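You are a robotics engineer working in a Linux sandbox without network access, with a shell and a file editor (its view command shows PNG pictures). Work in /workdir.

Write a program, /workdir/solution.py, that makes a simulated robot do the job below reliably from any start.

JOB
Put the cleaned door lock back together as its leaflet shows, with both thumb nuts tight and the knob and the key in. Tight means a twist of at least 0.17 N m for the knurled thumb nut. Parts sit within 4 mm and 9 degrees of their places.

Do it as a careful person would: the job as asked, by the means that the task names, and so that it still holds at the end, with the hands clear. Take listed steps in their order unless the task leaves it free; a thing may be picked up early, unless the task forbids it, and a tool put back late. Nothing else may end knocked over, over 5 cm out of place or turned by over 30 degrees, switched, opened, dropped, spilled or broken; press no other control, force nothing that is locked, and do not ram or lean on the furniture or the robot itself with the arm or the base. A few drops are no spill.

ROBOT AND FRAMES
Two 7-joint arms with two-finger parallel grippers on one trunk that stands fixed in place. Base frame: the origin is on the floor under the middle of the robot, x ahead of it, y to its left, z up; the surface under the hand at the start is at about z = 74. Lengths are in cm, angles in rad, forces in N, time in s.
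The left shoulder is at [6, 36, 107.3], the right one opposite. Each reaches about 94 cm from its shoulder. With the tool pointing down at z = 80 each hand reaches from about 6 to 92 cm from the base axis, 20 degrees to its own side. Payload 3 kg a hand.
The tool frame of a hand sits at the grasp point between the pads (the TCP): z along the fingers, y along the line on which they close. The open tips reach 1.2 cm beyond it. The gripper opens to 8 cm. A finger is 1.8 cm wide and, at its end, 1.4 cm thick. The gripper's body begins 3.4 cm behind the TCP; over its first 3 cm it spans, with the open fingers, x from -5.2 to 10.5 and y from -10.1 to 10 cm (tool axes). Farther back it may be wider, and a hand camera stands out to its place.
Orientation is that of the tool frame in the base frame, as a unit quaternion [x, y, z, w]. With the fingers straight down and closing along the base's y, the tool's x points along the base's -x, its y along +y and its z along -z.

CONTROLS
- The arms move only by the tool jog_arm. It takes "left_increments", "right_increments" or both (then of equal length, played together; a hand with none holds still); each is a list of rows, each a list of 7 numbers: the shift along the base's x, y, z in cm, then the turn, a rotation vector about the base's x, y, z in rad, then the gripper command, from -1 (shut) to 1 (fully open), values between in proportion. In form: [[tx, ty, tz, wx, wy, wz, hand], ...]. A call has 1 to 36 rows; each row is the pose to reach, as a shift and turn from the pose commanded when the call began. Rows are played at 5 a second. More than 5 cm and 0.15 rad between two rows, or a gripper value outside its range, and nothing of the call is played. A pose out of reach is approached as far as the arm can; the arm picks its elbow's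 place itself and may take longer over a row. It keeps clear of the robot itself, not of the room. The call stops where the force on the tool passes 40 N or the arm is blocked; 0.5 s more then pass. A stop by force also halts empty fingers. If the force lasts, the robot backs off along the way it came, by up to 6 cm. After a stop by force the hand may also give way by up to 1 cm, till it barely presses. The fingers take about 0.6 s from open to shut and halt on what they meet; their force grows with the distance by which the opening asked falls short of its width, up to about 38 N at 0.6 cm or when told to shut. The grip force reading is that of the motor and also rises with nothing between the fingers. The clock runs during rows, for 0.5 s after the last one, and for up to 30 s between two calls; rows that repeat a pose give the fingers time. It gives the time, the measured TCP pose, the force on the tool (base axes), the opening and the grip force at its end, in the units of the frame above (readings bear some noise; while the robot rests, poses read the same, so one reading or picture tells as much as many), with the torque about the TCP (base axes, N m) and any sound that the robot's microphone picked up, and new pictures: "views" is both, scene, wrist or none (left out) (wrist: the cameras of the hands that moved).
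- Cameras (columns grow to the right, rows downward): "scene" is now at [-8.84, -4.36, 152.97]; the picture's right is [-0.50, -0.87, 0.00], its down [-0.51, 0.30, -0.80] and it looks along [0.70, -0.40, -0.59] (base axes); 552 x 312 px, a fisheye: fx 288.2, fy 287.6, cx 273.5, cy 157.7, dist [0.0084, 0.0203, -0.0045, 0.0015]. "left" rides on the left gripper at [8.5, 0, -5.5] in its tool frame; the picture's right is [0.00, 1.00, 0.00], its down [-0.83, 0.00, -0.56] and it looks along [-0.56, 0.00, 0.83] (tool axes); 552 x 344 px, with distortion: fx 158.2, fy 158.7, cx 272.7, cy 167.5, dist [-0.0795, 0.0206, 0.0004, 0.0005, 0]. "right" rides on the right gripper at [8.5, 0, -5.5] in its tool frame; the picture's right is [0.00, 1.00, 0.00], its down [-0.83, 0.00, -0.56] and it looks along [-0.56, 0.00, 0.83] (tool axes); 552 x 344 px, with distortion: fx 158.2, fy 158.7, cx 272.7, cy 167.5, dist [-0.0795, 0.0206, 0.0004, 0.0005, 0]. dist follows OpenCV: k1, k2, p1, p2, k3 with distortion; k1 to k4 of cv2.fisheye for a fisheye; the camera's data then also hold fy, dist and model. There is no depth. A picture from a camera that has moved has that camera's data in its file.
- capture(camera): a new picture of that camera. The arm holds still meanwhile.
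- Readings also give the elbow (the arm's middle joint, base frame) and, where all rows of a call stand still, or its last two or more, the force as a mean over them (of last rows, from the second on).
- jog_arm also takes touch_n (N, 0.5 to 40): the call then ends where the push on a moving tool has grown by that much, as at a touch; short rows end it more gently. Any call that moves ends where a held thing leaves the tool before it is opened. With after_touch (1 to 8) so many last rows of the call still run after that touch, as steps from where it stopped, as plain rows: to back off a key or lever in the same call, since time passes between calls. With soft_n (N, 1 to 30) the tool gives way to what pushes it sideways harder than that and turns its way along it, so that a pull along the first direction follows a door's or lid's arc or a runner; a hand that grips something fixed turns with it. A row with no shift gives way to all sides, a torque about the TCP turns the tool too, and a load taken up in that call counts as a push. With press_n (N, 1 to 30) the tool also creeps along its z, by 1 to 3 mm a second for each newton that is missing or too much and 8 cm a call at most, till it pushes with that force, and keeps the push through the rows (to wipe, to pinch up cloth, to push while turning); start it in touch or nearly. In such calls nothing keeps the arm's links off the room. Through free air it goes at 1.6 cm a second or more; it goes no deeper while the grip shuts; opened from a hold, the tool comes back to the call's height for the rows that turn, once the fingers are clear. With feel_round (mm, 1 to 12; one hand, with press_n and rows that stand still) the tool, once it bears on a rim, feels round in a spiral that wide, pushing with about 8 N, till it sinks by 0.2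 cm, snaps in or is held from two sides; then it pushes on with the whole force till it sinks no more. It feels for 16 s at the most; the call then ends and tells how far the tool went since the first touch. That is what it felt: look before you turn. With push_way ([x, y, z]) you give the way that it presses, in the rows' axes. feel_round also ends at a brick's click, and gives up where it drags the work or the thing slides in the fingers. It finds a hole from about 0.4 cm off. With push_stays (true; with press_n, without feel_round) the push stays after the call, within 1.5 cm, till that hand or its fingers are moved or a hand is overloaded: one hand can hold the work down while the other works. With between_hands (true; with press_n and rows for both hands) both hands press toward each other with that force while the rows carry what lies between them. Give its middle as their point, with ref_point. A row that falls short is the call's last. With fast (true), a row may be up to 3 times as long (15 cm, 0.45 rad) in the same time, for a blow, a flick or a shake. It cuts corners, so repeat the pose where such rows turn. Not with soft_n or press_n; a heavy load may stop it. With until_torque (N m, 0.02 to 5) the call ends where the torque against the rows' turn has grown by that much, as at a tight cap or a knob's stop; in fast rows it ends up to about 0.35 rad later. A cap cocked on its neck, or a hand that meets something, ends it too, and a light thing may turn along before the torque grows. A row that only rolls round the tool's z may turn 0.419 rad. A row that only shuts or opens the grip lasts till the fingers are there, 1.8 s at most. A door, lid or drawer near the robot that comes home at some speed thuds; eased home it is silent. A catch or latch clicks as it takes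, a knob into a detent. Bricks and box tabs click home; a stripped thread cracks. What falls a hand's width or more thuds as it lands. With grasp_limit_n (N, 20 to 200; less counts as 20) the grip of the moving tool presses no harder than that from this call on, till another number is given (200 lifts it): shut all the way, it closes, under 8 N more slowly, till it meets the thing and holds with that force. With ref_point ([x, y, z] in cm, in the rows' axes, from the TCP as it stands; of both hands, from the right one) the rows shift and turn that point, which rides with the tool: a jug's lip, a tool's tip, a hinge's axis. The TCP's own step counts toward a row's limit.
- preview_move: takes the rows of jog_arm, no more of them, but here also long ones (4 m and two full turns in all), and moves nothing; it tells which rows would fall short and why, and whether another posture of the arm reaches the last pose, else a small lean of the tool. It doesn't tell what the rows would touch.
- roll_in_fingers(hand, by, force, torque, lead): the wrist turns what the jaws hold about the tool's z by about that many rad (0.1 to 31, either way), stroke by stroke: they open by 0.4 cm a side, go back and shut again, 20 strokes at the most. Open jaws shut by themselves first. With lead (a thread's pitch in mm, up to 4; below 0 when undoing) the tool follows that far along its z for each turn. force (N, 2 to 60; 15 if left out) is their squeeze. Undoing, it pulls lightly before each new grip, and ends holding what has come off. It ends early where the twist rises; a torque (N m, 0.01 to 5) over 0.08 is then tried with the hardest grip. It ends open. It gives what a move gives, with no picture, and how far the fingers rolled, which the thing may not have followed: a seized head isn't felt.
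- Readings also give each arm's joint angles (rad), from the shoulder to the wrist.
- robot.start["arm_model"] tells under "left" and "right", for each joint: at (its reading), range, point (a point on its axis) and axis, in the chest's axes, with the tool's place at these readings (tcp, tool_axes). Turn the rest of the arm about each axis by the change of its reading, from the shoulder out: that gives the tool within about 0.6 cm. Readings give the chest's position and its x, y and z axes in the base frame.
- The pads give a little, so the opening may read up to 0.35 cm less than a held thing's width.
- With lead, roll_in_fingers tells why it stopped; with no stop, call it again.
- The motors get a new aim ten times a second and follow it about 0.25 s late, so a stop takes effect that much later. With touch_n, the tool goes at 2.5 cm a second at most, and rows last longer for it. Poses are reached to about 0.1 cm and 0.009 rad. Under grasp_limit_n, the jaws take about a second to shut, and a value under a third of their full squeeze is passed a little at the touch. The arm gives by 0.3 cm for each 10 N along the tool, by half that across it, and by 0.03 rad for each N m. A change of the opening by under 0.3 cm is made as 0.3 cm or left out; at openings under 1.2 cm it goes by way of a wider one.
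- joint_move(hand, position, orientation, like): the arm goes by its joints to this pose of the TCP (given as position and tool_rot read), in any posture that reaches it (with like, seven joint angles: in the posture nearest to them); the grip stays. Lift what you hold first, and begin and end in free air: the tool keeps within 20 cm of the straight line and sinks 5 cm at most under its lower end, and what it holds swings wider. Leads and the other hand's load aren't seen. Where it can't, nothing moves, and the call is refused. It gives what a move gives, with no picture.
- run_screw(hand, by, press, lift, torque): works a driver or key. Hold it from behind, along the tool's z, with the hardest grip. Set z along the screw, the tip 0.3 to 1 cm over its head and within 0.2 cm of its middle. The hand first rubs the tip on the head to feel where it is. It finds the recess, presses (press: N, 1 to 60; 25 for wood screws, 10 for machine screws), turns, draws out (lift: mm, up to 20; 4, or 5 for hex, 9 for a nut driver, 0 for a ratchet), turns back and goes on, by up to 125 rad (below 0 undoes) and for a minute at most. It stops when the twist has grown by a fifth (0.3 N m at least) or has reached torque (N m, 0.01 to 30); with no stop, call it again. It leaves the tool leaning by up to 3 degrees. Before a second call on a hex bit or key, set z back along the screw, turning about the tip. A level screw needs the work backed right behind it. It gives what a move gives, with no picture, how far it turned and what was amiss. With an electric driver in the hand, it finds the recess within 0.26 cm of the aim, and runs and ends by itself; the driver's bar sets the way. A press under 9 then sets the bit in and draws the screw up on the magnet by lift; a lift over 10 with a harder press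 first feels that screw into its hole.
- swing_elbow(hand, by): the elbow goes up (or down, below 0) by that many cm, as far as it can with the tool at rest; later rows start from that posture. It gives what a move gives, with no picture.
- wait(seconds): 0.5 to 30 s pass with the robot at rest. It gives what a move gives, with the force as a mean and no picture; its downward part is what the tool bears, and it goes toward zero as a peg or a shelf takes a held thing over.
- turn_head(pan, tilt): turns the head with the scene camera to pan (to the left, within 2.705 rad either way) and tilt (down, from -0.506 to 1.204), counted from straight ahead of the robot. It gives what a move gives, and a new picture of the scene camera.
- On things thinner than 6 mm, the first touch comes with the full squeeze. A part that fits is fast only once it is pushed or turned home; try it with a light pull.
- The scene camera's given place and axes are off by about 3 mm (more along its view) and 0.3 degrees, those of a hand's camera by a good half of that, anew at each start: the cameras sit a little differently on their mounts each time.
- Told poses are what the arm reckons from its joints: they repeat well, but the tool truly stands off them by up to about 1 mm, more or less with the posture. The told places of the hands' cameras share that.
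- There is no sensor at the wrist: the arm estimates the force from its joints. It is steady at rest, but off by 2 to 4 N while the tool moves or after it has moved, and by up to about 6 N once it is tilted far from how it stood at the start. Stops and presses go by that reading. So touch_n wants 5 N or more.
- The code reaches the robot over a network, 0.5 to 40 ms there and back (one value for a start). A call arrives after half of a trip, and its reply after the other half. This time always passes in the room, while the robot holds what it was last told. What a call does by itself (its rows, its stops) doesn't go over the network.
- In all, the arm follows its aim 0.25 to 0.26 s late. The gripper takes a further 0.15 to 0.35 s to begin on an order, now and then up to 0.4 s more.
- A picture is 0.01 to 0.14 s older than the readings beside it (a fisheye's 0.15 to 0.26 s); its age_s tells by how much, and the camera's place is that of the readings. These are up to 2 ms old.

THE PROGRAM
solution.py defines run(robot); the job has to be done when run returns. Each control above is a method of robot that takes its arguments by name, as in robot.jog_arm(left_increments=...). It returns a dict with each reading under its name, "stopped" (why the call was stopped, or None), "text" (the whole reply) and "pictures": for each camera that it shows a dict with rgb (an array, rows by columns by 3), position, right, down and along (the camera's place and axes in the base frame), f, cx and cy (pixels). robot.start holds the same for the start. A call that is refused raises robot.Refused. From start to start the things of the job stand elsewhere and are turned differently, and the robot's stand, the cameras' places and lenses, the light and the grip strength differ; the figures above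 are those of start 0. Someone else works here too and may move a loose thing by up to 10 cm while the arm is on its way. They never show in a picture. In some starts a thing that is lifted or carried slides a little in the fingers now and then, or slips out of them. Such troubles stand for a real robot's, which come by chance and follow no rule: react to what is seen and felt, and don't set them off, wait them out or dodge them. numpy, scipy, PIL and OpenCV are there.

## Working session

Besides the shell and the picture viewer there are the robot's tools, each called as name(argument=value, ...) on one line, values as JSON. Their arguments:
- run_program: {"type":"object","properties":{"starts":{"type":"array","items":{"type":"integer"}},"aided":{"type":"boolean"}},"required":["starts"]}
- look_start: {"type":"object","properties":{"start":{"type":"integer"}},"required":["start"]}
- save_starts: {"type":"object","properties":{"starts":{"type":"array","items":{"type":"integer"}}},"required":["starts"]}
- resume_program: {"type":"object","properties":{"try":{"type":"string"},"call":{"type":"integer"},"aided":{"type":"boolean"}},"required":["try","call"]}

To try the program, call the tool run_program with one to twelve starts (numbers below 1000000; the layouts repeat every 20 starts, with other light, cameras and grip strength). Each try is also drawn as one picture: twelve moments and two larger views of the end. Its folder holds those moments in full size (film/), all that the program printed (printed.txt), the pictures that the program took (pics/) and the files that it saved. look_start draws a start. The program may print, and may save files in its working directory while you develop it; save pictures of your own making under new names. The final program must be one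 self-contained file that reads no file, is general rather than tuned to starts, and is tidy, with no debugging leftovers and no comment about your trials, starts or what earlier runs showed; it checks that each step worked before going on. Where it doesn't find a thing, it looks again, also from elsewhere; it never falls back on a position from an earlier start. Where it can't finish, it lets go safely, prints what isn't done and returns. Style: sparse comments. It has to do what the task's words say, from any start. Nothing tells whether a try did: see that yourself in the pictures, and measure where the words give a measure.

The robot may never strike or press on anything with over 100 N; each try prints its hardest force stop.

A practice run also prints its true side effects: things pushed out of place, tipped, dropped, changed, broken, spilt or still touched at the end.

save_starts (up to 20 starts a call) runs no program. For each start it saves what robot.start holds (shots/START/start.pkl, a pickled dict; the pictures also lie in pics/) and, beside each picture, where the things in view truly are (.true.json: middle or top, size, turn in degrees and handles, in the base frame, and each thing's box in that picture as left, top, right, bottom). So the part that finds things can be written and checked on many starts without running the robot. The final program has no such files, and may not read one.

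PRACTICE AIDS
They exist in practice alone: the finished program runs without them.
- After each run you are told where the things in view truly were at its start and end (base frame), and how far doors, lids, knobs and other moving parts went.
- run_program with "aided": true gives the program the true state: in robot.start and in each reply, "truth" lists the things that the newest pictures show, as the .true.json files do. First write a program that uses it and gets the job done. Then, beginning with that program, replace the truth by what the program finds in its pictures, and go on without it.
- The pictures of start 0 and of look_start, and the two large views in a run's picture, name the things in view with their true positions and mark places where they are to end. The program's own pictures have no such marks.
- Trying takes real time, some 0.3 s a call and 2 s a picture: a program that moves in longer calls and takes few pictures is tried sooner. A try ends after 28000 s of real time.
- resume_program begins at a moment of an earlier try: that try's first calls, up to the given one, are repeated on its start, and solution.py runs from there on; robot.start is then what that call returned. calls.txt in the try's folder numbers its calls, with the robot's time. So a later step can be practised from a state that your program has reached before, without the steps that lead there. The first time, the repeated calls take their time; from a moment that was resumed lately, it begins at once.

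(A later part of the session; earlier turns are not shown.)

run_program(starts=[220,223,224,225,226,228,230,231,234,236], aided=false)

```text
start 220: the program ran to its end; ended at 1436 s after 706 calls; force stops 0; side effects: none; picture: runs/033_start220/film.png
truly, at the start (base frame, cm): brass latch bolt middle [43.1, 19.2, 75.7], turned 78.0 degrees; brass follower middle [31.1, -26.5, 75.7], turned 13.0 degrees; coil spring middle [35.5, -16.0, 75.5], turned -153.0 degrees; blued dead bolt middle [31.6, 11.7, 75.7], turned -140.0 degrees; brass lever middle [42.0, -21.5, 76.1], turned -90.0 degrees; copper lever middle [36.0, -21.5, 76.1], turned -90.0 degrees; black lock cover middle [54.5, 11.5, 76.6], turned -90.0 degrees; brass door knob middle [57.6, -25.6, 78.1], turned -141.0 degrees; old door key middle [51.2, -29.1, 78.3], turned -90.0 degrees; knurled thumb nut middle [39.7, -7.3, 75.5], turned -69.0 degrees; knurled thumb nut middle [36.3, -31.7, 75.5], turned -105.0 degrees; folded grey t-shirt middle [55.6, -46.3, 77.1], turned -89.0 degrees; folded grey t-shirt middle [55.4, -47.1, 75.0], turned -91.0 degrees; teal t-shirt middle [59.3, 36.3, 77.9], its own corners (two of the hem, then the upper outer ends) [[62.0, 32.1, 74.5], [58.3, 36.1, 74.5], [62.1, 47.7, 74.5], [62.9, 39.3, 74.5]], the middle of its top edge [61.4, 39.5, 80.2], 16% lying open; black lock case middle [48.0, -6.5, 76.4], turned -90.0 degrees; door lock leaflet middle [77.2, -1.7, 87.3], turned -84.0 degrees
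truly, at the end (base frame, cm): brass latch bolt middle [50.8, -4.6, 76.1], turned -90.0 degrees; brass follower middle [50.8, -9.3, 76.1], turned -88.0 degrees; coil spring middle [50.8, -12.5, 75.9], turned -90.0 degrees; blued dead bolt middle [46.9, -3.4, 76.1], turned -91.0 degrees; brass lever middle [46.8, -5.8, 75.9], turned -89.0 degrees; copper lever middle [46.8, -5.8, 76.3], turned -89.0 degrees; black lock cover middle [48.4, -7.1, 77.7], turned -90.0 degrees; brass door knob middle [50.8, -9.4, 78.9], turned 2.0 degrees; old door key middle [44.7, -5.7, 78.7], turned -89.0 degrees; knurled thumb nut middle [46.0, -12.5, 77.9], turned 179.0 degrees; knurled thumb nut middle [49.1, -2.1, 77.9], turned 179.0 degrees; scrap tray middle [34.9, -43.3, 75.1], turned -90.0 degrees; folded grey t-shirt middle [55.6, -46.3, 77.1], turned -89.0 degrees; folded grey t-shirt middle [55.4, -47.1, 75.0], turned -91.0 degrees
the right arm was stopped on its way: stopped in row 5 (right hand): the held thing left the tool
the follower doesn't go in
the cover slipped out
the right arm was stopped on its way: stopped in row 1 (right hand): the held thing left the tool
The lock is together.

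start 223: the program ran to its end; ended at 1286 s after 580 calls; force stops 1, the hardest at 40 N; side effects: none; picture: runs/033_start223/film.png
truly, at the start (base frame, cm): brass latch bolt middle [38.4, 11.5, 75.7], turned 65.0 degrees; brass follower middle [42.9, -30.1, 75.7], turned -10.0 degrees; coil spring middle [54.7, -23.1, 75.5], turned 170.0 degrees; blued dead bolt middle [26.2, 5.2, 75.7], turned 135.0 degrees; brass lever middle [37.0, -21.5, 76.1], turned -90.0 degrees; copper lever middle [31.0, -21.5, 76.1], turned -90.0 degrees; black lock cover middle [49.5, 11.5, 76.6], turned -90.0 degrees; brass door knob middle [55.3, -10.2, 78.1], turned 53.0 degrees; old door key middle [46.3, -29.1, 78.3], turned -90.0 degrees; knurled thumb nut middle [25.4, -3.4, 75.5], turned 28.0 degrees; knurled thumb nut middle [37.4, -28.2, 75.5], turned -116.0 degrees; door lock leaflet middle [74.1, -1.2, 87.3], turned -97.0 degrees; folded grey t-shirt middle [50.6, -46.3, 77.1], turned -89.0 degrees; folded grey t-shirt middle [50.4, -47.1, 75.0], turned -91.0 degrees; teal t-shirt middle [54.3, 36.3, 77.9], its own corners (two of the hem, then the upper outer ends) [[57.0, 32.1, 74.5], [53.3, 36.1, 74.5], [57.1, 47.8, 74.5], [57.9, 39.3, 74.5]], the middle of its top edge [56.4, 39.5, 80.2], 16% lying open; black lock case middle [43.0, -6.5, 76.4], turned -90.0 degrees
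truly, at the end (base frame, cm): brass latch bolt middle [45.5, -4.2, 76.1], turned -90.0 degrees; brass follower middle [45.5, -8.9, 76.1], turned -91.0 degrees; coil spring middle [45.5, -12.2, 75.9], turned -90.0 degrees; blued dead bolt middle [41.5, -3.0, 76.1], turned -90.0 degrees; brass lever middle [41.5, -5.4, 75.9], turned -91.0 degrees; black lock cover middle [43.1, -6.7, 77.7], turned -90.0 degrees; brass door knob middle [45.4, -8.9, 78.9], turned -94.0 degrees; old door key middle [39.3, -5.3, 78.7], turned -91.0 degrees; knurled thumb nut middle [43.8, -1.7, 77.9], turned -35.0 degrees; knurled thumb nut middle [40.7, -12.1, 77.9], turned -1.0 degrees; folded grey t-shirt middle [50.6, -46.3, 77.1], turned -89.0 degrees; folded grey t-shirt middle [50.4, -47.1, 75.0], turned -91.0 degrees; scrap tray middle [29.9, -43.3, 75.1], turned -90.0 degrees
The lock is together.

start 224: the program ran to its end; ended at 1202 s after 562 calls; force stops 0; side effects: none; picture: runs/033_start224/film.png
truly, at the start (base frame, cm): brass latch bolt middle [40.9, 11.2, 75.7], turned -105.0 degrees; brass follower middle [56.3, -12.8, 75.7], turned 0.0 degrees; coil spring middle [30.2, 4.2, 75.5], turned -76.0 degrees; blued dead bolt middle [32.7, -14.6, 75.7], turned 167.0 degrees; brass lever middle [42.0, -21.5, 76.1], turned -90.0 degrees; copper lever middle [36.0, -21.5, 76.1], turned -90.0 degrees; black lock cover middle [54.5, 11.5, 76.6], turned -90.0 degrees; brass door knob middle [58.9, -30.0, 78.1], turned 65.0 degrees; old door key middle [51.3, -29.1, 78.3], turned -90.0 degrees; knurled thumb nut middle [33.6, -34.0, 74.9], turned -14.0 degrees; knurled thumb nut middle [29.0, -8.6, 75.5], turned -62.0 degrees; teal t-shirt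 middle [59.3, 36.3, 77.9], its own corners (two of the hem, then the upper outer ends) [[62.0, 32.1, 74.5], [58.3, 36.1, 74.5], [62.1, 47.8, 74.5], [62.9, 39.3, 74.5]], the middle of its top edge [61.4, 39.5, 80.2], 16% lying open; white wash basket middle [58.5, 37.5, 77.7], turned -90.0 degrees; folded grey t-shirt middle [55.6, -46.3, 77.1], turned -89.0 degrees; black lock case middle [48.0, -6.5, 76.4], turned -90.0 degrees; door lock leaflet middle [76.2, -10.4, 87.3], turned -91.0 degrees
truly, at the end (base frame, cm): brass follower middle [49.9, -8.7, 76.1], turned -93.0 degrees; blued dead bolt middle [46.0, -3.0, 76.1], turned -90.0 degrees; black lock cover middle [47.5, -6.5, 77.7], turned -90.0 degrees; brass door knob middle [49.9, -8.7, 78.9], turned 177.0 degrees; old door key middle [43.7, -5.1, 78.7], turned -89.0 degrees; knurled thumb nut middle [45.2, -11.9, 77.9], turned -129.0 degrees; knurled thumb nut middle [48.3, -1.5, 77.9], turned -117.0 degrees; scrap tray middle [34.9, -43.3, 75.1], turned -90.0 degrees; folded grey t-shirt middle [55.6, -46.3, 77.1], turned -89.0 degrees; folded grey t-shirt middle [55.4, -47.1, 75.0], turned -91.0 degrees
the dead bolt isn't where it was
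The lock is together.

start 225: the program ran to its end; ended at 1059 s after 615 calls; force stops 0; side effects: none; picture: runs/033_start225/film.png
truly, at the start (base frame, cm): brass latch bolt middle [39.6, 18.1, 75.7], turned 92.0 degrees; brass follower middle [35.1, -34.7, 74.8], turned -161.0 degrees; coil spring middle [40.2, -3.8, 75.5], turned -175.0 degrees; blued dead bolt middle [32.7, 4.0, 75.7], turned 131.0 degrees; brass lever middle [42.0, -21.5, 76.1], turned -90.0 degrees; copper lever middle [36.0, -21.5, 76.1], turned -90.0 degrees; black lock cover middle [54.5, 11.5, 76.6], turned -90.0 degrees; brass door knob middle [58.7, -15.2, 78.1], turned -177.0 degrees; old door key middle [51.3, -29.1, 78.3], turned -90.0 degrees; knurled thumb nut middle [58.0, -27.3, 75.5], turned 103.0 degrees; knurled thumb nut middle [55.6, -31.7, 75.5], turned -148.0 degrees; folded grey t-shirt middle [55.6, -46.3, 77.1], turned -89.0 degrees; folded grey t-shirt middle [55.4, -47.1, 75.0], turned -91.0 degrees; black lock case middle [48.0, -6.5, 76.4], turned -90.0 degrees; scrap tray middle [34.9, -43.3, 75.1], turned -90.0 degrees; pale plywood board middle [45.0, -6.5, 75.9], turned -90.0 degrees
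truly, at the end (base frame, cm): brass latch bolt middle [50.7, -4.0, 76.1], turned -90.0 degrees; brass follower middle [35.2, -36.2, 74.8], turned -160.0 degrees; coil spring middle [40.2, -3.8, 75.5], turned -175.0 degrees; blued dead bolt middle [46.7, -2.8, 76.1], turned -90.0 degrees; brass lever middle [46.7, -5.3, 75.9], turned -90.0 degrees; copper lever middle [46.7, -5.2, 76.3], turned -91.0 degrees; black lock cover middle [54.5, 11.5, 76.6], turned -90.0 degrees; brass door knob middle [58.7, -15.2, 78.1], turned -177.0 degrees; old door key middle [51.3, -29.1, 78.3], turned -90.0 degrees; knurled thumb nut middle [58.0, -27.3, 75.5], turned 103.0 degrees; knurled thumb nut middle [55.6, -31.7, 75.5], turned -148.0 degrees; scrap tray middle [34.9, -43.7, 75.1], turned -90.0 degrees; folded grey t-shirt middle [55.6, -46.3, 77.1], turned -89.0 degrees; folded grey t-shirt middle [55.4, -47.1, 75.0], turned -91.0 degrees
the right arm was stopped on its way: stopped in row 12 (right hand): the held thing left the tool
the grip on the follower failed
there is no room to take the follower
there is no room to take the follower
there is no room to take the follower
there is no room to take the follower
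there is no room to take the follower
there is no room to take the follower
there is no room to take the follower
there is no room to take the follower
there is no room to take the follower
there is no room to take the follower
there is no room to take the follower
there is no room to take the follower
there is no room to take the follower
giving up on the follower
Not done: follower, spring, cover, first nut, second nut, key, knob.

start 226: the program ran to its end; ended at 1111 s after 494 calls; force stops 0; side effects: none; picture: runs/033_start226/film.png
truly, at the start (base frame, cm): brass latch bolt middle [43.5, 10.9, 75.7], turned -90.0 degrees; brass follower middle [62.8, -13.8, 75.0], turned 107.0 degrees; coil spring middle [27.2, 14.1, 75.0], turned 30.0 degrees; blued dead bolt middle [38.4, 11.2, 75.7], turned -88.0 degrees; brass lever middle [42.0, -21.5, 76.1], turned -90.0 degrees; copper lever middle [36.0, -21.5, 76.1], turned -90.0 degrees; black lock cover middle [54.5, 11.5, 76.6], turned -90.0 degrees; brass door knob middle [30.2, -29.8, 78.1], turned 4.0 degrees; old door key middle [51.3, -29.1, 78.3], turned -90.0 degrees; knurled thumb nut middle [57.8, -12.8, 75.5], turned -169.0 degrees; knurled thumb nut middle [29.6, -24.3, 75.5], turned 172.0 degrees; folded grey t-shirt middle [55.6, -46.3, 77.1], turned -89.0 degrees; folded grey t-shirt middle [55.4, -47.1, 75.0], turned -91.0 degrees; teal t-shirt middle [59.3, 36.3, 77.9], its own corners (two of the hem, then the upper outer ends) [[62.0, 32.1, 74.5], [58.3, 36.1, 74.5], [62.1, 47.8, 74.5], [62.9, 39.3, 74.5]], the middle of its top edge [61.4, 39.5, 80.2], 16% lying open; scrap tray middle [34.9, -43.3, 75.1], turned -90.0 degrees; white wash basket middle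 [58.5, 37.5, 77.7], turned -90.0 degrees
truly, at the end (base frame, cm): brass latch bolt middle [50.2, -3.9, 76.1], turned -91.0 degrees; brass follower middle [50.1, -8.6, 76.1], turned 87.0 degrees; blued dead bolt middle [46.2, -2.7, 76.1], turned -90.0 degrees; brass lever middle [46.1, -5.1, 75.9], turned -90.0 degrees; copper lever middle [46.1, -5.1, 76.3], turned -90.0 degrees; black lock cover middle [47.8, -6.4, 77.7], turned -90.0 degrees; brass door knob middle [50.1, -8.6, 78.9], turned 177.0 degrees; old door key middle [44.0, -5.0, 78.7], turned -92.0 degrees; knurled thumb nut middle [45.3, -11.8, 77.9], turned -161.0 degrees; knurled thumb nut middle [48.5, -1.4, 77.9], turned 83.0 degrees; scrap tray middle [34.9, -43.3, 75.1], turned -90.0 degrees; folded grey t-shirt middle [55.6, -46.3, 77.1], turned -89.0 degrees; folded grey t-shirt middle [55.4, -47.1, 75.0], turned -91.0 degrees
The lock is together.

start 228: the program ran to its end; ended at 1215 s after 559 calls; force stops 0; side effects: none; picture: runs/033_start228/film.png
truly, at the start (base frame, cm): brass latch bolt middle [43.1, 14.2, 75.7], turned -110.0 degrees; brass follower middle [34.3, -31.8, 75.7], turned 70.0 degrees; coil spring middle [38.1, -2.9, 75.5], turned 138.0 degrees; blued dead bolt middle [33.0, 18.3, 75.7], turned 53.0 degrees; brass lever middle [42.0, -21.5, 76.1], turned -90.0 degrees; copper lever middle [36.0, -21.5, 76.1], turned -90.0 degrees; black lock cover middle [54.5, 11.5, 76.6], turned -90.0 degrees; brass door knob middle [64.6, -8.9, 75.5], turned -88.0 degrees; old door key middle [51.2, -29.1, 78.3], turned -90.0 degrees; knurled thumb nut middle [29.3, -9.8, 75.5], turned -131.0 degrees; knurled thumb nut middle [58.0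, -4.6, 75.5], turned 71.0 degrees; folded grey t-shirt middle [55.6, -46.3, 77.1], turned -89.0 degrees; scrap tray middle [34.9, -43.3, 75.1], turned -90.0 degrees; teal t-shirt middle [59.3, 36.3, 77.9], its own corners (two of the hem, then the upper outer ends) [[62.0, 32.1, 74.5], [58.3, 36.1, 74.5], [62.1, 47.7, 74.5], [62.9, 39.3, 74.5]], the middle of its top edge [61.4, 39.5, 80.2], 16% lying open; folded grey t-shirt middle [55.4, -47.1, 75.0], turned -91.0 degrees; white wash basket middle [58.5, 37.5, 77.7], turned -90.0 degrees
truly, at the end (base frame, cm): brass latch bolt middle [50.5, -4.2, 76.1], turned -90.0 degrees; brass follower middle [50.5, -9.0, 76.1], turned -90.0 degrees; coil spring middle [50.4, -12.2, 75.9], turned 90.0 degrees; blued dead bolt middle [46.5, -3.1, 76.1], turned -90.0 degrees; brass lever middle [46.5, -5.4, 75.9], turned -90.0 degrees; copper lever middle [46.4, -5.5, 76.3], turned -89.0 degrees; black lock cover middle [48.1, -6.7, 77.7], turned -90.0 degrees; brass door knob middle [50.4, -9.0, 78.9], turned 2.0 degrees; old door key middle [44.3, -5.3, 78.7], turned -91.0 degrees; knurled thumb nut middle [45.6, -12.1, 77.9], turned -58.0 degrees; knurled thumb nut middle [48.8, -1.7, 77.9], turned 169.0 degrees; scrap tray middle [34.9, -43.3, 75.1], turned -90.0 degrees; folded grey t-shirt middle [55.6, -46.3, 77.1], turned -89.0 degrees; folded grey t-shirt middle [55.4, -47.1, 75.0], turned -91.0 degrees
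The lock is together.

start 230: the program ran to its end; ended at 1173 s after 529 calls; force stops 1, the hardest at 40 N; side effects: none; picture: runs/033_start230/film.png
truly, at the start (base frame, cm): brass latch bolt middle [38.5, 10.9, 75.7], turned -90.0 degrees; brass follower middle [33.6, 1.9, 75.7], turned 1.0 degrees; coil spring middle [53.4, -19.8, 75.5], turned -176.0 degrees; blued dead bolt middle [26.0, 5.0, 75.7], turned -60.0 degrees; brass lever middle [37.0, -21.5, 76.1], turned -90.0 degrees; copper lever middle [31.0, -21.5, 76.1], turned -90.0 degrees; black lock cover middle [49.5, 11.5, 76.6], turned -90.0 degrees; brass door knob middle [31.4, -5.7, 78.1], turned -118.0 degrees; old door key middle [46.2, -29.1, 78.3], turned -90.0 degrees; knurled thumb nut middle [51.0, -15.6, 75.5], turned -72.0 degrees; knurled thumb nut middle [23.6, -5.1, 75.5], turned -33.0 degrees; door lock leaflet middle [74.1, -1.8, 87.3], turned -85.0 degrees; folded grey t-shirt middle [50.6, -46.3, 77.1], turned -89.0 degrees; folded grey t-shirt middle [50.4, -47.1, 75.0], turned -91.0 degrees; teal t-shirt middle [54.3, 36.3, 77.9], its own corners (two of the hem, then the upper outer ends) [[57.0, 32.1, 74.5], [53.3, 36.1, 74.5], [57.1, 47.7, 74.5], [57.9, 39.3, 74.5]], the middle of its top edge [56.4, 39.5, 80.2], 16% lying open; scrap tray middle [29.9, -43.3, 75.1], turned -90.0 degrees
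truly, at the end (base frame, cm): coil spring middle [45.4, -11.7, 75.9], turned -89.0 degrees; blued dead bolt middle [41.2, -2.5, 76.1], turned -89.0 degrees; black lock cover middle [42.9, -6.2, 77.7], turned -89.0 degrees; brass door knob middle [45.4, -8.3, 78.9], turned 4.0 degrees; old door key middle [39.1, -4.8, 78.7], turned -90.0 degrees; knurled thumb nut middle [40.6, -11.6, 77.9], turned -32.0 degrees; knurled thumb nut middle [43.5, -1.2, 77.9], turned -115.0 degrees; folded grey t-shirt middle [50.6, -46.3, 77.1], turned -89.0 degrees; folded grey t-shirt middle [50.4, -47.1, 75.0], turned -91.0 degrees; scrap tray middle [29.9, -43.3, 75.1], turned -90.0 degrees
the right arm was stopped on its way: stopped in row 11 (right hand): the held thing left the tool
The lock is together.

start 231: the program ran to its end; ended at 1969 s after 898 calls; force stops 0; side effects: none; picture: runs/033_start231/film.png
truly, at the start (base frame, cm): brass latch bolt middle [42.7, 8.9, 75.7], turned 124.0 degrees; brass follower middle [54.8, -19.5, 75.7], turned 4.0 degrees; coil spring middle [56.0, -11.6, 75.5], turned 72.0 degrees; blued dead bolt middle [32.4, 9.4, 75.7], turned -84.0 degrees; brass lever middle [42.0, -21.5, 76.1], turned -90.0 degrees; copper lever middle [36.0, -21.5, 76.1], turned -90.0 degrees; black lock cover middle [54.5, 11.5, 76.6], turned -90.0 degrees; brass door knob middle [27.8, -12.1, 77.2], turned -85.0 degrees; old door key middle [51.2, -29.1, 78.3], turned -90.0 degrees; knurled thumb nut middle [30.5, -6.3, 75.5], turned 123.0 degrees; knurled thumb nut middle [62.2, -19.4, 75.1], turned 101.0 degrees; folded grey t-shirt middle [55.6, -46.3, 77.1], turned -89.0 degrees; folded grey t-shirt middle [55.4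, -47.1, 75.0], turned -91.0 degrees; scrap tray middle [34.9, -43.3, 75.1], turned -90.0 degrees; teal t-shirt middle [59.3, 36.3, 77.9], its own corners (two of the hem, then the upper outer ends) [[62.0, 32.1, 74.5], [58.3, 36.1, 74.5], [62.1, 47.8, 74.5], [62.9, 39.3, 74.5]], the middle of its top edge [61.4, 39.5, 80.2], 16% lying open; black lock case middle [48.0, -6.5, 76.4], turned -90.0 degrees
truly, at the end (base frame, cm): brass latch bolt middle [50.4, -4.3, 76.1], turned -90.0 degrees; brass follower middle [50.5, -8.8, 76.1], turned -90.0 degrees; coil spring middle [50.5, -12.2, 75.9], turned 90.0 degrees; blued dead bolt middle [46.5, -2.9, 76.1], turned -90.0 degrees; brass lever middle [46.4, -5.3, 75.9], turned -91.0 degrees; copper lever middle [46.5, -5.3, 76.3], turned -91.0 degrees; black lock cover middle [48.1, -6.7, 77.7], turned -90.0 degrees; brass door knob middle [50.5, -8.8, 78.9], turned 92.0 degrees; old door key middle [44.3, -5.3, 78.7], turned -88.0 degrees; knurled thumb nut middle [48.7, -1.7, 77.9], turned 70.0 degrees; knurled thumb nut middle [45.7, -12.1, 77.9], turned 140.0 degrees; scrap tray middle [34.9, -43.3, 75.1], turned -90.0 degrees; folded grey t-shirt middle [55.6, -46.3, 77.1], turned -89.0 degrees; folded grey t-shirt middle [55.4, -47.1, 75.0], turned -91.0 degrees
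the follower has slid in the fingers
the right arm was stopped on its way: stopped in row 14 (right hand): the held thing left the tool
the knob has slid in the fingers
the right arm was stopped on its way: stopped in row 12 (right hand): the held thing left the tool
the right arm was stopped on its way: stopped in row 8 (right hand): the held thing left the tool
the key has slid in the fingers
The lock is together.

start 234: the program ran to its end; ended at 1301 s after 623 calls; force stops 1, the hardest at 40 N; side effects: none; picture: runs/033_start234/film.png
truly, at the start (base frame, cm): brass latch bolt middle [43.5, 10.9, 75.7], turned -90.0 degrees; brass follower middle [42.6, -31.1, 75.7], turned 15.0 degrees; coil spring middle [56.3, -17.1, 75.5], turned 92.0 degrees; blued dead bolt middle [33.2, 14.6, 75.7], turned -117.0 degrees; brass lever middle [42.0, -21.5, 76.1], turned -90.0 degrees; copper lever middle [36.0, -21.5, 76.1], turned -90.0 degrees; black lock cover middle [54.5, 11.5, 76.6], turned -90.0 degrees; brass door knob middle [38.5, -2.2, 78.1], turned -146.0 degrees; old door key middle [51.2, -29.1, 78.3], turned -90.0 degrees; knurled thumb nut middle [27.8, -17.2, 75.0], turned -23.0 degrees; knurled thumb nut middle [39.5, -14.7, 75.5], turned 37.0 degrees; door lock leaflet middle [77.7, 2.2, 87.3], turned -91.0 degrees; folded grey t-shirt middle [55.6, -46.3, 77.1], turned -89.0 degrees; folded grey t-shirt middle [55.4, -47.1, 75.0], turned -91.0 degrees; teal t-shirt middle [59.3, 36.3, 77.9], its own corners (two of the hem, then the upper outer ends) [[62.0, 32.1, 74.5], [58.3, 36.1, 74.5], [62.1, 47.7, 74.5], [62.9, 39.3, 74.5]], the middle of its top edge [61.4, 39.5, 80.2], 16% lying open; black lock case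 middle [48.0, -6.5, 76.4], turned -90.0 degrees
truly, at the end (base frame, cm): brass latch bolt middle [50.4, -4.8, 76.1], turned -90.0 degrees; brass follower middle [50.4, -9.3, 76.1], turned 91.0 degrees; coil spring middle [50.5, -12.7, 75.9], turned 91.0 degrees; blued dead bolt middle [46.3, -3.5, 76.1], turned -89.0 degrees; brass lever middle [46.4, -5.9, 75.9], turned -89.0 degrees; black lock cover middle [48.0, -7.2, 77.7], turned -90.0 degrees; brass door knob middle [50.4, -9.3, 78.9], turned 1.0 degrees; old door key middle [44.2, -5.7, 78.7], turned -87.0 degrees; knurled thumb nut middle [45.7, -12.5, 77.9], turned -8.0 degrees; knurled thumb nut middle [48.7, -2.1, 77.9], turned -136.0 degrees; scrap tray middle [34.9, -43.3, 75.1], turned -90.0 degrees; folded grey t-shirt middle [55.6, -46.3, 77.1], turned -89.0 degrees; folded grey t-shirt middle [55.4, -47.1, 75.0], turned -91.0 degrees
The lock is together.

start 236: the program ran to its end; ended at 1329 s after 625 calls; force stops 0; side effects: none; picture: runs/033_start236/film.png
truly, at the start (base frame, cm): brass latch bolt middle [39.9, 12.5, 75.7], turned 95.0 degrees; brass follower middle [27.7, 6.1, 75.2], turned -97.0 degrees; coil spring middle [62.3, -5.7, 74.6], turned -90.0 degrees; blued dead bolt middle [31.8, -2.5, 75.7], turned 11.0 degrees; brass lever middle [42.0, -21.5, 76.1], turned -90.0 degrees; copper lever middle [36.0, -21.5, 76.1], turned -90.0 degrees; black lock cover middle [54.5, 11.5, 76.6], turned -90.0 degrees; brass door knob middle [58.7, -24.6, 78.1], turned 82.0 degrees; old door key middle [51.2, -29.1, 78.3], turned -90.0 degrees; knurled thumb nut middle [29.4, -26.5, 75.5], turned 72.0 degrees; knurled thumb nut middle [27.5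, -11.0, 74.9], turned -48.0 degrees; door lock leaflet middle [76.8, -0.7, 87.3], turned -85.0 degrees; teal t-shirt middle [59.3, 36.3, 77.9], its own corners (two of the hem, then the upper outer ends) [[62.0, 32.1, 74.5], [58.3, 36.1, 74.5], [62.1, 47.7, 74.5], [62.9, 39.3, 74.5]], the middle of its top edge [61.4, 39.5, 80.2], 16% lying open; folded grey t-shirt middle [55.6, -46.3, 77.1], turned -89.0 degrees; white wash basket middle [58.5, 37.5, 77.7], turned -90.0 degrees; folded grey t-shirt middle [55.4, -47.1, 75.0], turned -91.0 degrees
truly, at the end (base frame, cm): brass latch bolt middle [50.4, -4.4, 76.1], turned -90.0 degrees; coil spring middle [50.3, -12.4, 75.9], turned 90.0 degrees; blued dead bolt middle [46.3, -3.3, 76.1], turned -90.0 degrees; brass lever middle [46.3, -5.6, 75.9], turned -90.0 degrees; black lock cover middle [47.9, -6.8, 77.7], turned -90.0 degrees; brass door knob middle [50.2, -9.1, 78.9], turned 172.0 degrees; old door key middle [44.0, -5.4, 78.7], turned -87.0 degrees; knurled thumb nut middle [48.6, -1.8, 77.9], turned 23.0 degrees; knurled thumb nut middle [45.5, -12.2, 77.9], turned 110.0 degrees; scrap tray middle [34.9, -43.3, 75.1], turned -90.0 degrees; folded grey t-shirt middle [55.6, -46.3, 77.1], turned -89.0 degrees; folded grey t-shirt middle [55.4, -47.1, 75.0], turned -91.0 degrees
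the right arm was stopped on its way: stopped in row 5 (right hand): the held thing left the tool
the spring isn't where it was
the right arm was stopped on its way: stopped in row 1 (right hand): the held thing left the tool
the right arm was stopped on its way: stopped in row 2 (right hand): the held thing left the tool
The lock is together.
```

```bash
cd /workdir && ls runs/033_start225 && ls runs/033_start225/pics | wc -l && cat runs/033_start225/printed.txt && tail -n 60 runs/033_start225/calls.txt | cut -c1-220
```

```text
calls.txt
film
film.png
pics
printed.txt
solution.py
342
the right arm was stopped on its way: stopped in row 12 (right hand): the held thing left the tool
the grip on the follower failed
there is no room to take the follower
there is no room to take the follower
there is no room to take the follower
there is no room to take the follower
there is no room to take the follower
there is no room to take the follower
there is no room to take the follower
there is no room to take the follower
there is no room to take the follower
there is no room to take the follower
there is no room to take the follower
there is no room to take the follower
there is no room to take the follower
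giving up on the follower
Not done: follower, spring, cover, first nut, second nut, key, knob.
556 951.2 s jog_arm
557 954.1 s jog_arm
558 955.0 s jog_arm
559 955.0 s capture
560 955.9 s jog_arm
561 957.4 s jog_arm
562 958.3 s jog_arm
563 958.3 s capture
564 959.2 s jog_arm
565 961.1 s jog_arm
566 962.0 s jog_arm
567 962.0 s capture
568 978.6 s jog_arm
569 980.0 s jog_arm
570 980.9 s jog_arm
571 980.9 s capture
572 981.8 s jog_arm
573 984.1 s jog_arm
574 985.0 s jog_arm
575 985.0 s capture
576 985.9 s jog_arm
577 987.4 s jog_arm
578 988.3 s jog_arm
579 988.3 s capture
580 990.3 s jog_arm
581 994.5 s jog_arm
582 995.4 s jog_arm
583 995.4 s capture
584 998.3 s jog_arm
585 998.3 s capture
586 999.1 s jog_arm
587 1000.8 s jog_arm
588 1001.8 s jog_arm
589 1001.8 s capture
590 1018.1 s jog_arm
591 1019.0 s jog_arm
592 1019.9 s jog_arm
593 1020.0 s capture
594 1020.8 s jog_arm
595 1022.5 s jog_arm
596 1023.4 s jog_arm
597 1023.5 s capture
598 1024.3 s jog_arm
599 1026.0 s jog_arm
600 1026.9 s jog_arm
601 1027.0 s capture
602 1028.9 s jog_arm
603 1032.0 s jog_arm
604 1032.9 s jog_arm
605 1032.9 s capture
606 1033.8 s jog_arm
607 1035.3 s jog_arm
608 1036.2 s jog_arm
609 1036.2 s capture
610 1037.1 s jog_arm
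611 1038.6 s jog_arm
612 1039.5 s jog_arm
613 1039.5 s capture
614 1056.2 s jog_arm
615 1058.9 s joint_move
```

View /workdir/runs/033_start225/film.png

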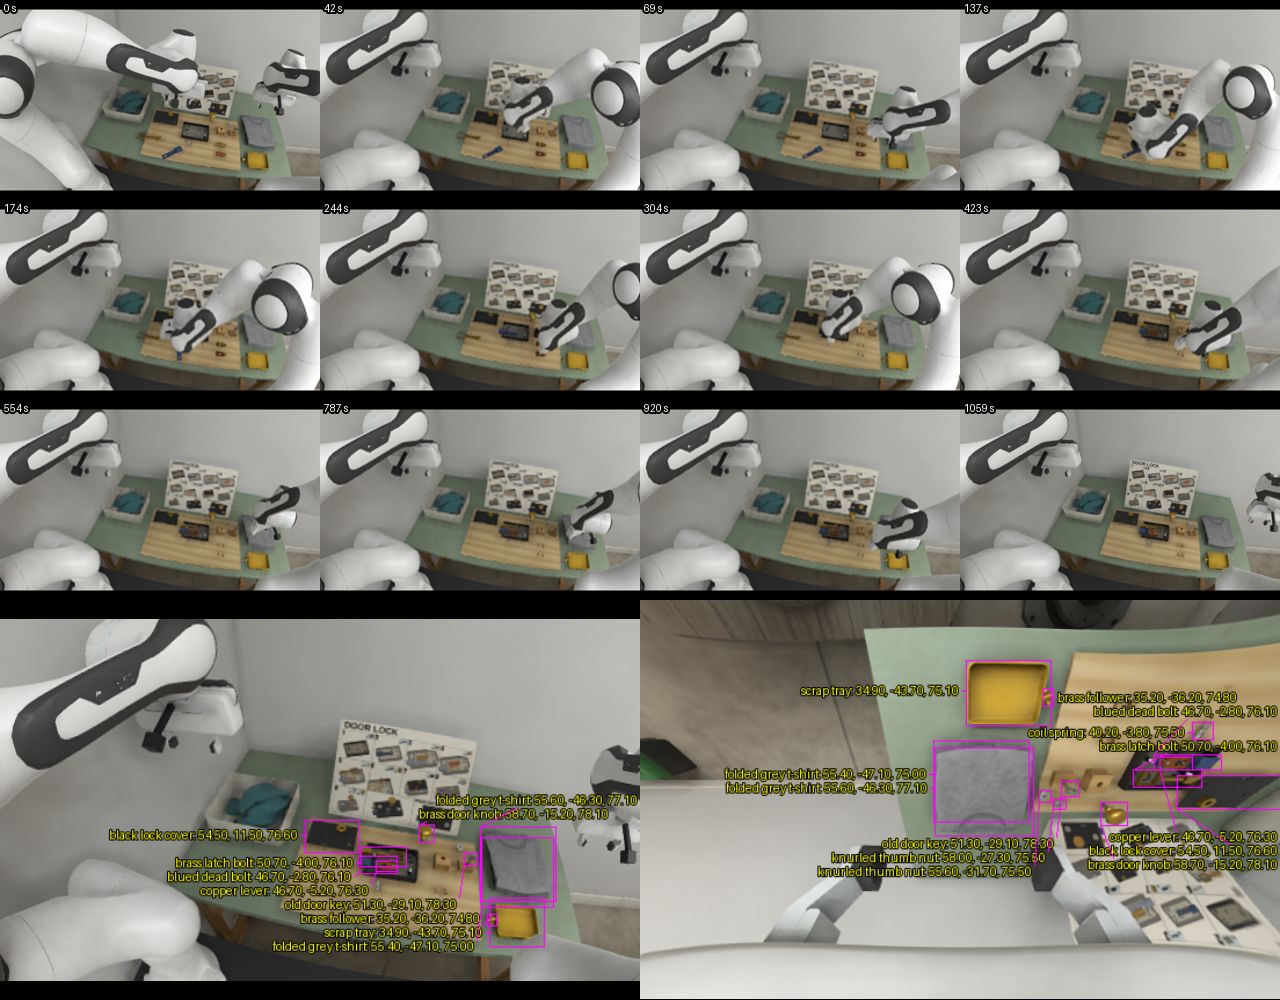

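```bash
cd /workdir && cat dev/t_open.py; sed -n 1,400p src/f_t_planner.py
```

```text
# the last picture of the open lock in each try of a run (from pics/)
from lib import *
import json,sys
out=[]
for d in sorted(glob.glob(f'runs/{sys.argv[1]}_*')):
    s=int(d.split('start')[1]); c=np.array([43 if s%20 in (3,10) else 48,-6.5,76.]); best=None
    for f in sorted(glob.glob(d+'/pics/*right.json')):
        j=json.load(open(f)); p=np.array(j['position']); R=np.c_[j['right'],j['down'],j['along']]
        if np.linalg.norm((p-c)[:2])>15 or not 88<p[2]<92: continue
        im=cv2.imread(f[:-4]+'png'); g=np.stack(np.meshgrid(np.linspace(5.5,-5.5,330),np.linspace(9,-8,510),[0],indexing='ij'),-1)[:,:,0]+c
        l=(g-p)@R; x,y=l[...,0]/l[...,2],l[...,1]/l[...,2]; q=x*x+y*y; k=1+q*(j['dist'][0]+q*j['dist'][1])
        u,v=np.float32(j['cx']+j['f']*x*k),np.float32(j['cy']+j['fy']*y*k); w=cv2.remap(im,u,v,cv2.INTER_CUBIC)
        a=w[60:140,120:380].astype(float); dark=w[200:290,400:470].mean()<110
        brass=np.mean((a[...,1]-a[...,0]>45)&(a[...,2]>a[...,1])&(a[...,0]<.45*a[...,2]))
        if brass>.12 and dark and v[60:140,400:480].max()<260 and v[60:140,400:480].min()>0: best=(f,w)
        if best and int(f.split('/')[-1][:3])-int(best[0].split('/')[-1][:3])>25: break
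    w=best[1].copy(); cv2.putText(w,f"{s} {best[0].split('/')[-1][:3]}",(5,20),0,.7,(255,255,255),2); out.append(bright(w)[...,::-1])
save('tmp/o.png',sheet(out,3))


@dataclass
class Move:
    """Take the part, lying at pose, with this arm, grip and opening, and bring it to goal (None: into the lock)."""
    part: Part
    arm: Arm
    pose: np.ndarray
    grip: np.record
    opening: float
    cost: float
    goal: np.ndarray = None


class Planner:
    """Chooses the next move for a part: straight in, else to where it can be gripped better, else a part in its way."""

    TIGHTNESS = ((0, 0.9, 0.5), (0.5, 0.5, 0.3), (1.8, 0.25, 0.1))

    def __init__(self, scene, right, left):
        self.scene, self.right, self.left = scene, right, left
        self.rng, self.doubts = np.random.default_rng(0), {}

    def distrust(self, move):
        """Makes moves like one that failed less welcome."""
        self.doubts.setdefault(move.part, []).append(move.pose @ move.grip.tool)

    @staticmethod
    def reaches(arm, tool):
        above = shifted(tool, Z * max(3, TALLEST + 0.3 - tool[2, 3]))
        return all(arm.posture(pose) is not None for pose in (above, tool, tool @ frame(-2.2 * Z)))

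    def picks(self, part, poses, grips, heights, arm):
        """The ways to take a part, which lies at any of the poses, the best first."""
        tools = (np.array(poses)[:, None] @ grips.tool).reshape(-1, 4, 4)
        lean = np.arccos(-np.clip(tools[:, 2, 2], -1, 1))
        costs = np.tile(grips.cost, len(poses)) + 2 * lean + arm.strain(tools)
        for failed in self.doubts.get(part, ()):
            costs += 2 * np.exp(-np.sum((tools - failed) ** 2, (1, 2)))
        index = np.flatnonzero(lean < rad(55))
        index, (extra, slack, margin) = np.tile(index, 3), np.repeat(self.TIGHTNESS, len(index), 0).T
        costs, openings = costs[index] + extra, np.clip(grips.width[index % len(grips)] + 2 * slack, 1.3, 8)
        order = np.argsort(costs, kind="stable")
        for some in np.split(order, range(200, len(order), 1000)):
            for back, wide in itertools.product((0, 1, 2.2), np.unique(margin)):
                free = margin[some] != wide
                free[~free] = heights.fits(tools[index[some[~free]]] @ frame(-back * Z), openings[some[~free]], wide)
                some = some[free]
            for k in some:
                pose, grip = poses[index[k] // len(grips)], grips[index[k] % len(grips)]
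                if part.allows(grip, openings[k]) and self.reaches(arm, tools[index[k]]):
                    yield Move(part, arm, pose, grip, openings[k], costs[k])

    def entries(self, part, place, heights, arm):
        """The grips with which the part can be set in at a place; those with room for the fingers, if there are any."""
        grips = part.grips[[heights.room(place @ grip.tool, 0, 0.2, fingers=False) > 0
                            and self.reaches(arm, place @ grip.tool) for grip in part.grips]]
        grips.cost += 1.5 * arm.strain(place @ grips.tool)
        for margin, sunk in ((0.3, 0), (0.1, 0), (0, 0.25))[0 if len(part.grips) > 10 else 2:]:
            roomy = heights.fits(frame(sunk * Z) @ place @ grips.tool, np.maximum(1.5, grips.width + 0.5), margin)
            if roomy.any():
                return grips[roomy]
        return grips

    def set_downs(self, part, heights, away_from=()):
        """Upright poses on free spots of the board, the most open first."""
        def distance(blocked):
            return cv2.distanceTransform(np.uint8(~blocked), cv2.DIST_L2, 5)[Heights.cells(grid)] * Heights.CELL

        grid = np.stack(np.meshgrid(np.arange(-24, 25, 3.0), np.arange(-17, 12, 3.0), [0]), -1).reshape(-1, 3)
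        free, low = distance(np.abs(heights.values) > 0.1), distance(heights.values > 4)
        merit = np.minimum(free, 5) + 0.3 * np.minimum(low, 12) - 0.03 * np.linalg.norm(grid - part.centre, axis=1)
        for point in away_from:
            merit -= np.maximum(0, 14 - np.linalg.norm((grid - point)[:, :2], axis=1))
        poses = [frame(grid[i] - turn(Z * yaw) @ part.shape.centre * [1, 1, 0], turn(Z * yaw))
                 for i in np.argsort(-merit)[:10] for yaw in rad(self.rng.permutation(12) * 30)]
        footprints = [apply(pose, part.shape.skin) for pose in poses]
        return [pose for pose, points in zip(poses, footprints)
                if heights.at(points, 1.0).max() < 0.1 and heights.at(points).min() > -0.1]

    @staticmethod
    def laid(part, upright, tilt_left):
        """The part's pose over an upright one with so much of its present tilt left, just touching the ground."""
        righted = part.righted(part.pose)
        tilt = np.pi * righted[:3, 0] if righted[2, 2] < -0.9999 else rotvec(aligning(Z, righted[:3, 2]))
        level = turn(-tilt) @ righted[:3, :3]
        axes = upright[:3, :3] @ level.T @ turn(unit(tilt) * min(tilt_left, np.linalg.norm(tilt))) @ level
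        if part.shape is KEY and np.abs(axes[2, 1:]).max() < 0.25:
            # On its edge the key can't be pinched across its bow, so it is set down to topple.
            axes = axes @ turn(Z * np.copysign(0.3, axes[2, 0] * -axes[2, 1]))
        pose = frame(apply(upright, part.shape.centre) - axes @ part.shape.centre, axes) @ inv(righted) @ part.pose
        return shifted(pose, Z * (upright[2, 3] + 0.05 - apply(pose, part.shape.skin)[:, 2].min()))

    def staging(self, part, heights, goals, arm):
        """A move that lays the part down at one of the goals: upright if it can, on its side if it is upside down."""
        tilt = angle(part.righted(part.pose)[:3, 2], Z)
        levels = [(0, 0), (rad(12), 0.5), (rad(24), 1.5), (rad(32), 3)] * (not part.tall)
        levels += [(rad(90), 3), (rad(100), 3.5), (rad(107), 5)] * bool(tilt > rad(120))
        levels += [(tilt, 10)] * bool(tilt > rad(30))
        if not levels or not goals:
            return None
        grips = part.carrying(self.rng)
        tools = np.array([self.laid(part, HOME, tilt_left) for tilt_left, _ in levels])[:, None] @ grips.holding
        drops = np.maximum(0, 0.05 - lowest_of_hand(tools, grips.width + 1))
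        extras = np.array(levels)[:, 1:] + 3 * drops + 99 * (drops > 0.4)
        grips.cost += extras.min(0)
        for move in itertools.islice(self.picks(part, [part.pose], grips[grips.cost < 99], heights, arm), 100):
            index = np.argmax(grips.cost == move.grip.cost)
            level = extras[:, index].argmin()
            for goal in goals:
                goal = shifted(self.laid(part, goal, levels[level][0]), Z * drops[level, index])
                tool = goal @ move.grip.holding
                if heights.room(tool, move.grip.width + 1, 0.3) > -0.1 and self.reaches(arm, tool):
                    return replace(move, goal=goal)
        return None

    def putting_down(self, part, in_hand, arm):
        """Where a held part can be laid down as it is."""
        heights = self.scene.heights(part)
        for goal in self.set_downs(part, heights):
            goal = self.laid(part, goal, np.pi)
            if heights.room(goal @ inv(in_hand), arm.width + 1, 0.3) > -0.4 and self.reaches(arm, goal @ inv(in_hand)):
                return goal
        raise Trouble(f"there is no room to put the {part.name} down")

    def displays(self, part, in_hand, arm, yaw):
        """Poses of the tool, the nearest to the held part's place first, that show its tip against the bare board."""
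        heights, place = self.scene.heights(part), self.scene.place(part)[:3, 3]
        spots = itertools.product(range(-20, 21, 4), range(-16, 13, 4), [TALLEST + 2])
        for spot in sorted(spots, key=lambda spot: np.linalg.norm(spot - place)):
            tool = frame(spot, tool_axes(yaw))
            eye, tip = apply(tool, CAMERA), (tool @ in_hand)[:3, 3]
            sight = np.linspace(tip, tip + (eye - tip) * tip[2] / (tip - eye)[2], 12)
            if (heights.gap(sight, 3.5) > -0.1 and heights.at(sight[-1], -2) > -0.1
                    and heights.room(tool, arm.width, 0.5) > 0 and self.reaches(arm, tool)):
                yield tool

    def stowing(self, part, heights, arm):
        """A move that stands the key or the knob in its holder."""
        if not part.tall or part.on_stand(part.pose):
            return None
        grips = self.entries(part, part.stand, heights, arm)
        move = next(self.picks(part, [part.pose @ turned for turned in part.alike], grips, heights, arm), None)
        return move and replace(move, goal=part.stand)

    def raising(self, in_hand, heights):
        """A way that pushes the tip of a key, pinched across its bow, against a holder till the key hangs straight.

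        Returns the key's pose in the tool frame by then, and the way if there is room for one.
        """
        bow, swing = apply(in_hand, BOW), np.arctan2(*-in_hand[[0, 2], 2])
        hanging, slope = twisted(in_hand, np.r_[0, 0, 0, -swing * Y], bow), min(abs(swing), rad(60))
        for a, b in (side for block in (KEY_BLOCK, KNOB_BLOCK) for side in zip(block, np.roll(block, -1, 0))):
            along = np.r_[unit(b - a), 0]
            out = np.cross(along, Z)
            tip, axes = np.r_[(a + b) / 2, 0.8] + 0.28 * out, tool_axes(np.arctan2(*out[1::-1]) + np.pi * (swing < 0))
            upright = frame(tip, axes @ hanging[:3, :3])
            way = [twisted(upright, np.r_[0, 0, 0, along * slope * left], tip)
                   @ inv(twisted(hanging, np.r_[0, 0, 0, Y * swing * left], bow)) for left in np.linspace(1, 0, 20)]
            way = [shifted(way[0], 0.8 * out), *way, way[-1], shifted(way[-1], 0.8 * out)]
            if (heights.fits(np.array(way), np.full(len(way), 2.4), 0.4).all()
                    and heights.gap(apply(way[0] @ in_hand, KEY.skin), 0.3) > 0
                    and all(self.reaches(self.right, tool) for tool in (way[0], way[-1]))):
                return hanging, way
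        return hanging, None

    def erecting(self, key, heights):
        """A move that takes a fallen key across its bow, to be raised and put in."""
        grips = key.carrying(self.rng)
        grips = grips[(np.abs(grips.holding[:, 0, 1]) > 0.99) & (grips.width > 2) & (grips.holding[:, 2, 2] < 0.35)]
        for move in itertools.islice(self.picks(key, [key.pose], grips, heights, self.right), 30):
            hanging, way = self.raising(inv(move.grip.holding), heights)
            tool = self.scene.place(key) @ inv(hanging)
            if way and heights.room(tool, 4, 0.2) > 0 and self.reaches(self.right, tool):
                return move
        return None

    def fetching(self, part, ignored, hopeful):
        heights = self.scene.heights(part, *ignored, hopeful=hopeful)
        grips = self.entries(part, self.scene.place(part), heights, self.right)

        def direct(pose, turns):
            return next(self.picks(part, [pose @ turned for turned in turns], grips, heights, self.right), None)

        move = direct(part.pose, part.alike)
        if part.shape is KEY and not move:
            move = self.erecting(part, heights)
        if not len(grips) or move and move.cost < 3 + 3 * part.tall:
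            return move
        upright = [turned for turned in part.alike if turned[2, 2] > 0.999]

        def handy(goal):
            if part.shape is KEY or part.tall and part.pose[2, 2] < -0.5:
                return True
            onward = direct(self.laid(part, goal, np.pi) if part.tall else goal, upright)
            return onward and onward.cost < 6

        @cache
        def goals():
            return list(itertools.islice(filter(handy, self.set_downs(part, heights)), 30))

        for arm in (self.right, self.left):
            if not move or move.cost > 6:
                other = self.stowing(part, heights, arm) or self.staging(part, heights, goals(), arm)
                move = other if other and (not move or other.cost + 1 < move.cost) else move
        return move

    def clearing(self, other, part):
        heights = self.scene.heights(other)
        goals = self.set_downs(other, heights, [part.centre, self.scene.place(part)[:3, 3]])
        moves = (self.stowing(other, heights, arm) or self.staging(other, heights, goals, arm)
                 for arm in (self.right, self.left))
        return next(filter(None, moves), None)

    def next_move(self, part):
        near = [other for other in self.scene.loose if other is not part and other.pose is not None
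                and min(np.linalg.norm(other.centre - at) for at in (part.centre, self.scene.place(part)[:3, 3]))
                < other.shape.radius + (12 if other.tall else 6)]
        rather_kept = sorted(near, key=lambda one: (one.shape is not KEY, -np.linalg.norm(one.centre - part.centre)))
        for hopeful in (False, True):
            move = self.fetching(part, [], hopeful)
            if not move and near and self.fetching(part, near, hopeful):
                blocking = near
                for other in rather_kept:
                    fewer = [one for one in blocking if one is not other]
                    blocking = fewer if fewer and self.fetching(part, fewer, hopeful) else blocking
                move = next(filter(None, (self.clearing(other, part) for other in blocking)), None)
            if move:
                return move
        raise Trouble(f"there is no room to take the {part.name}")
```

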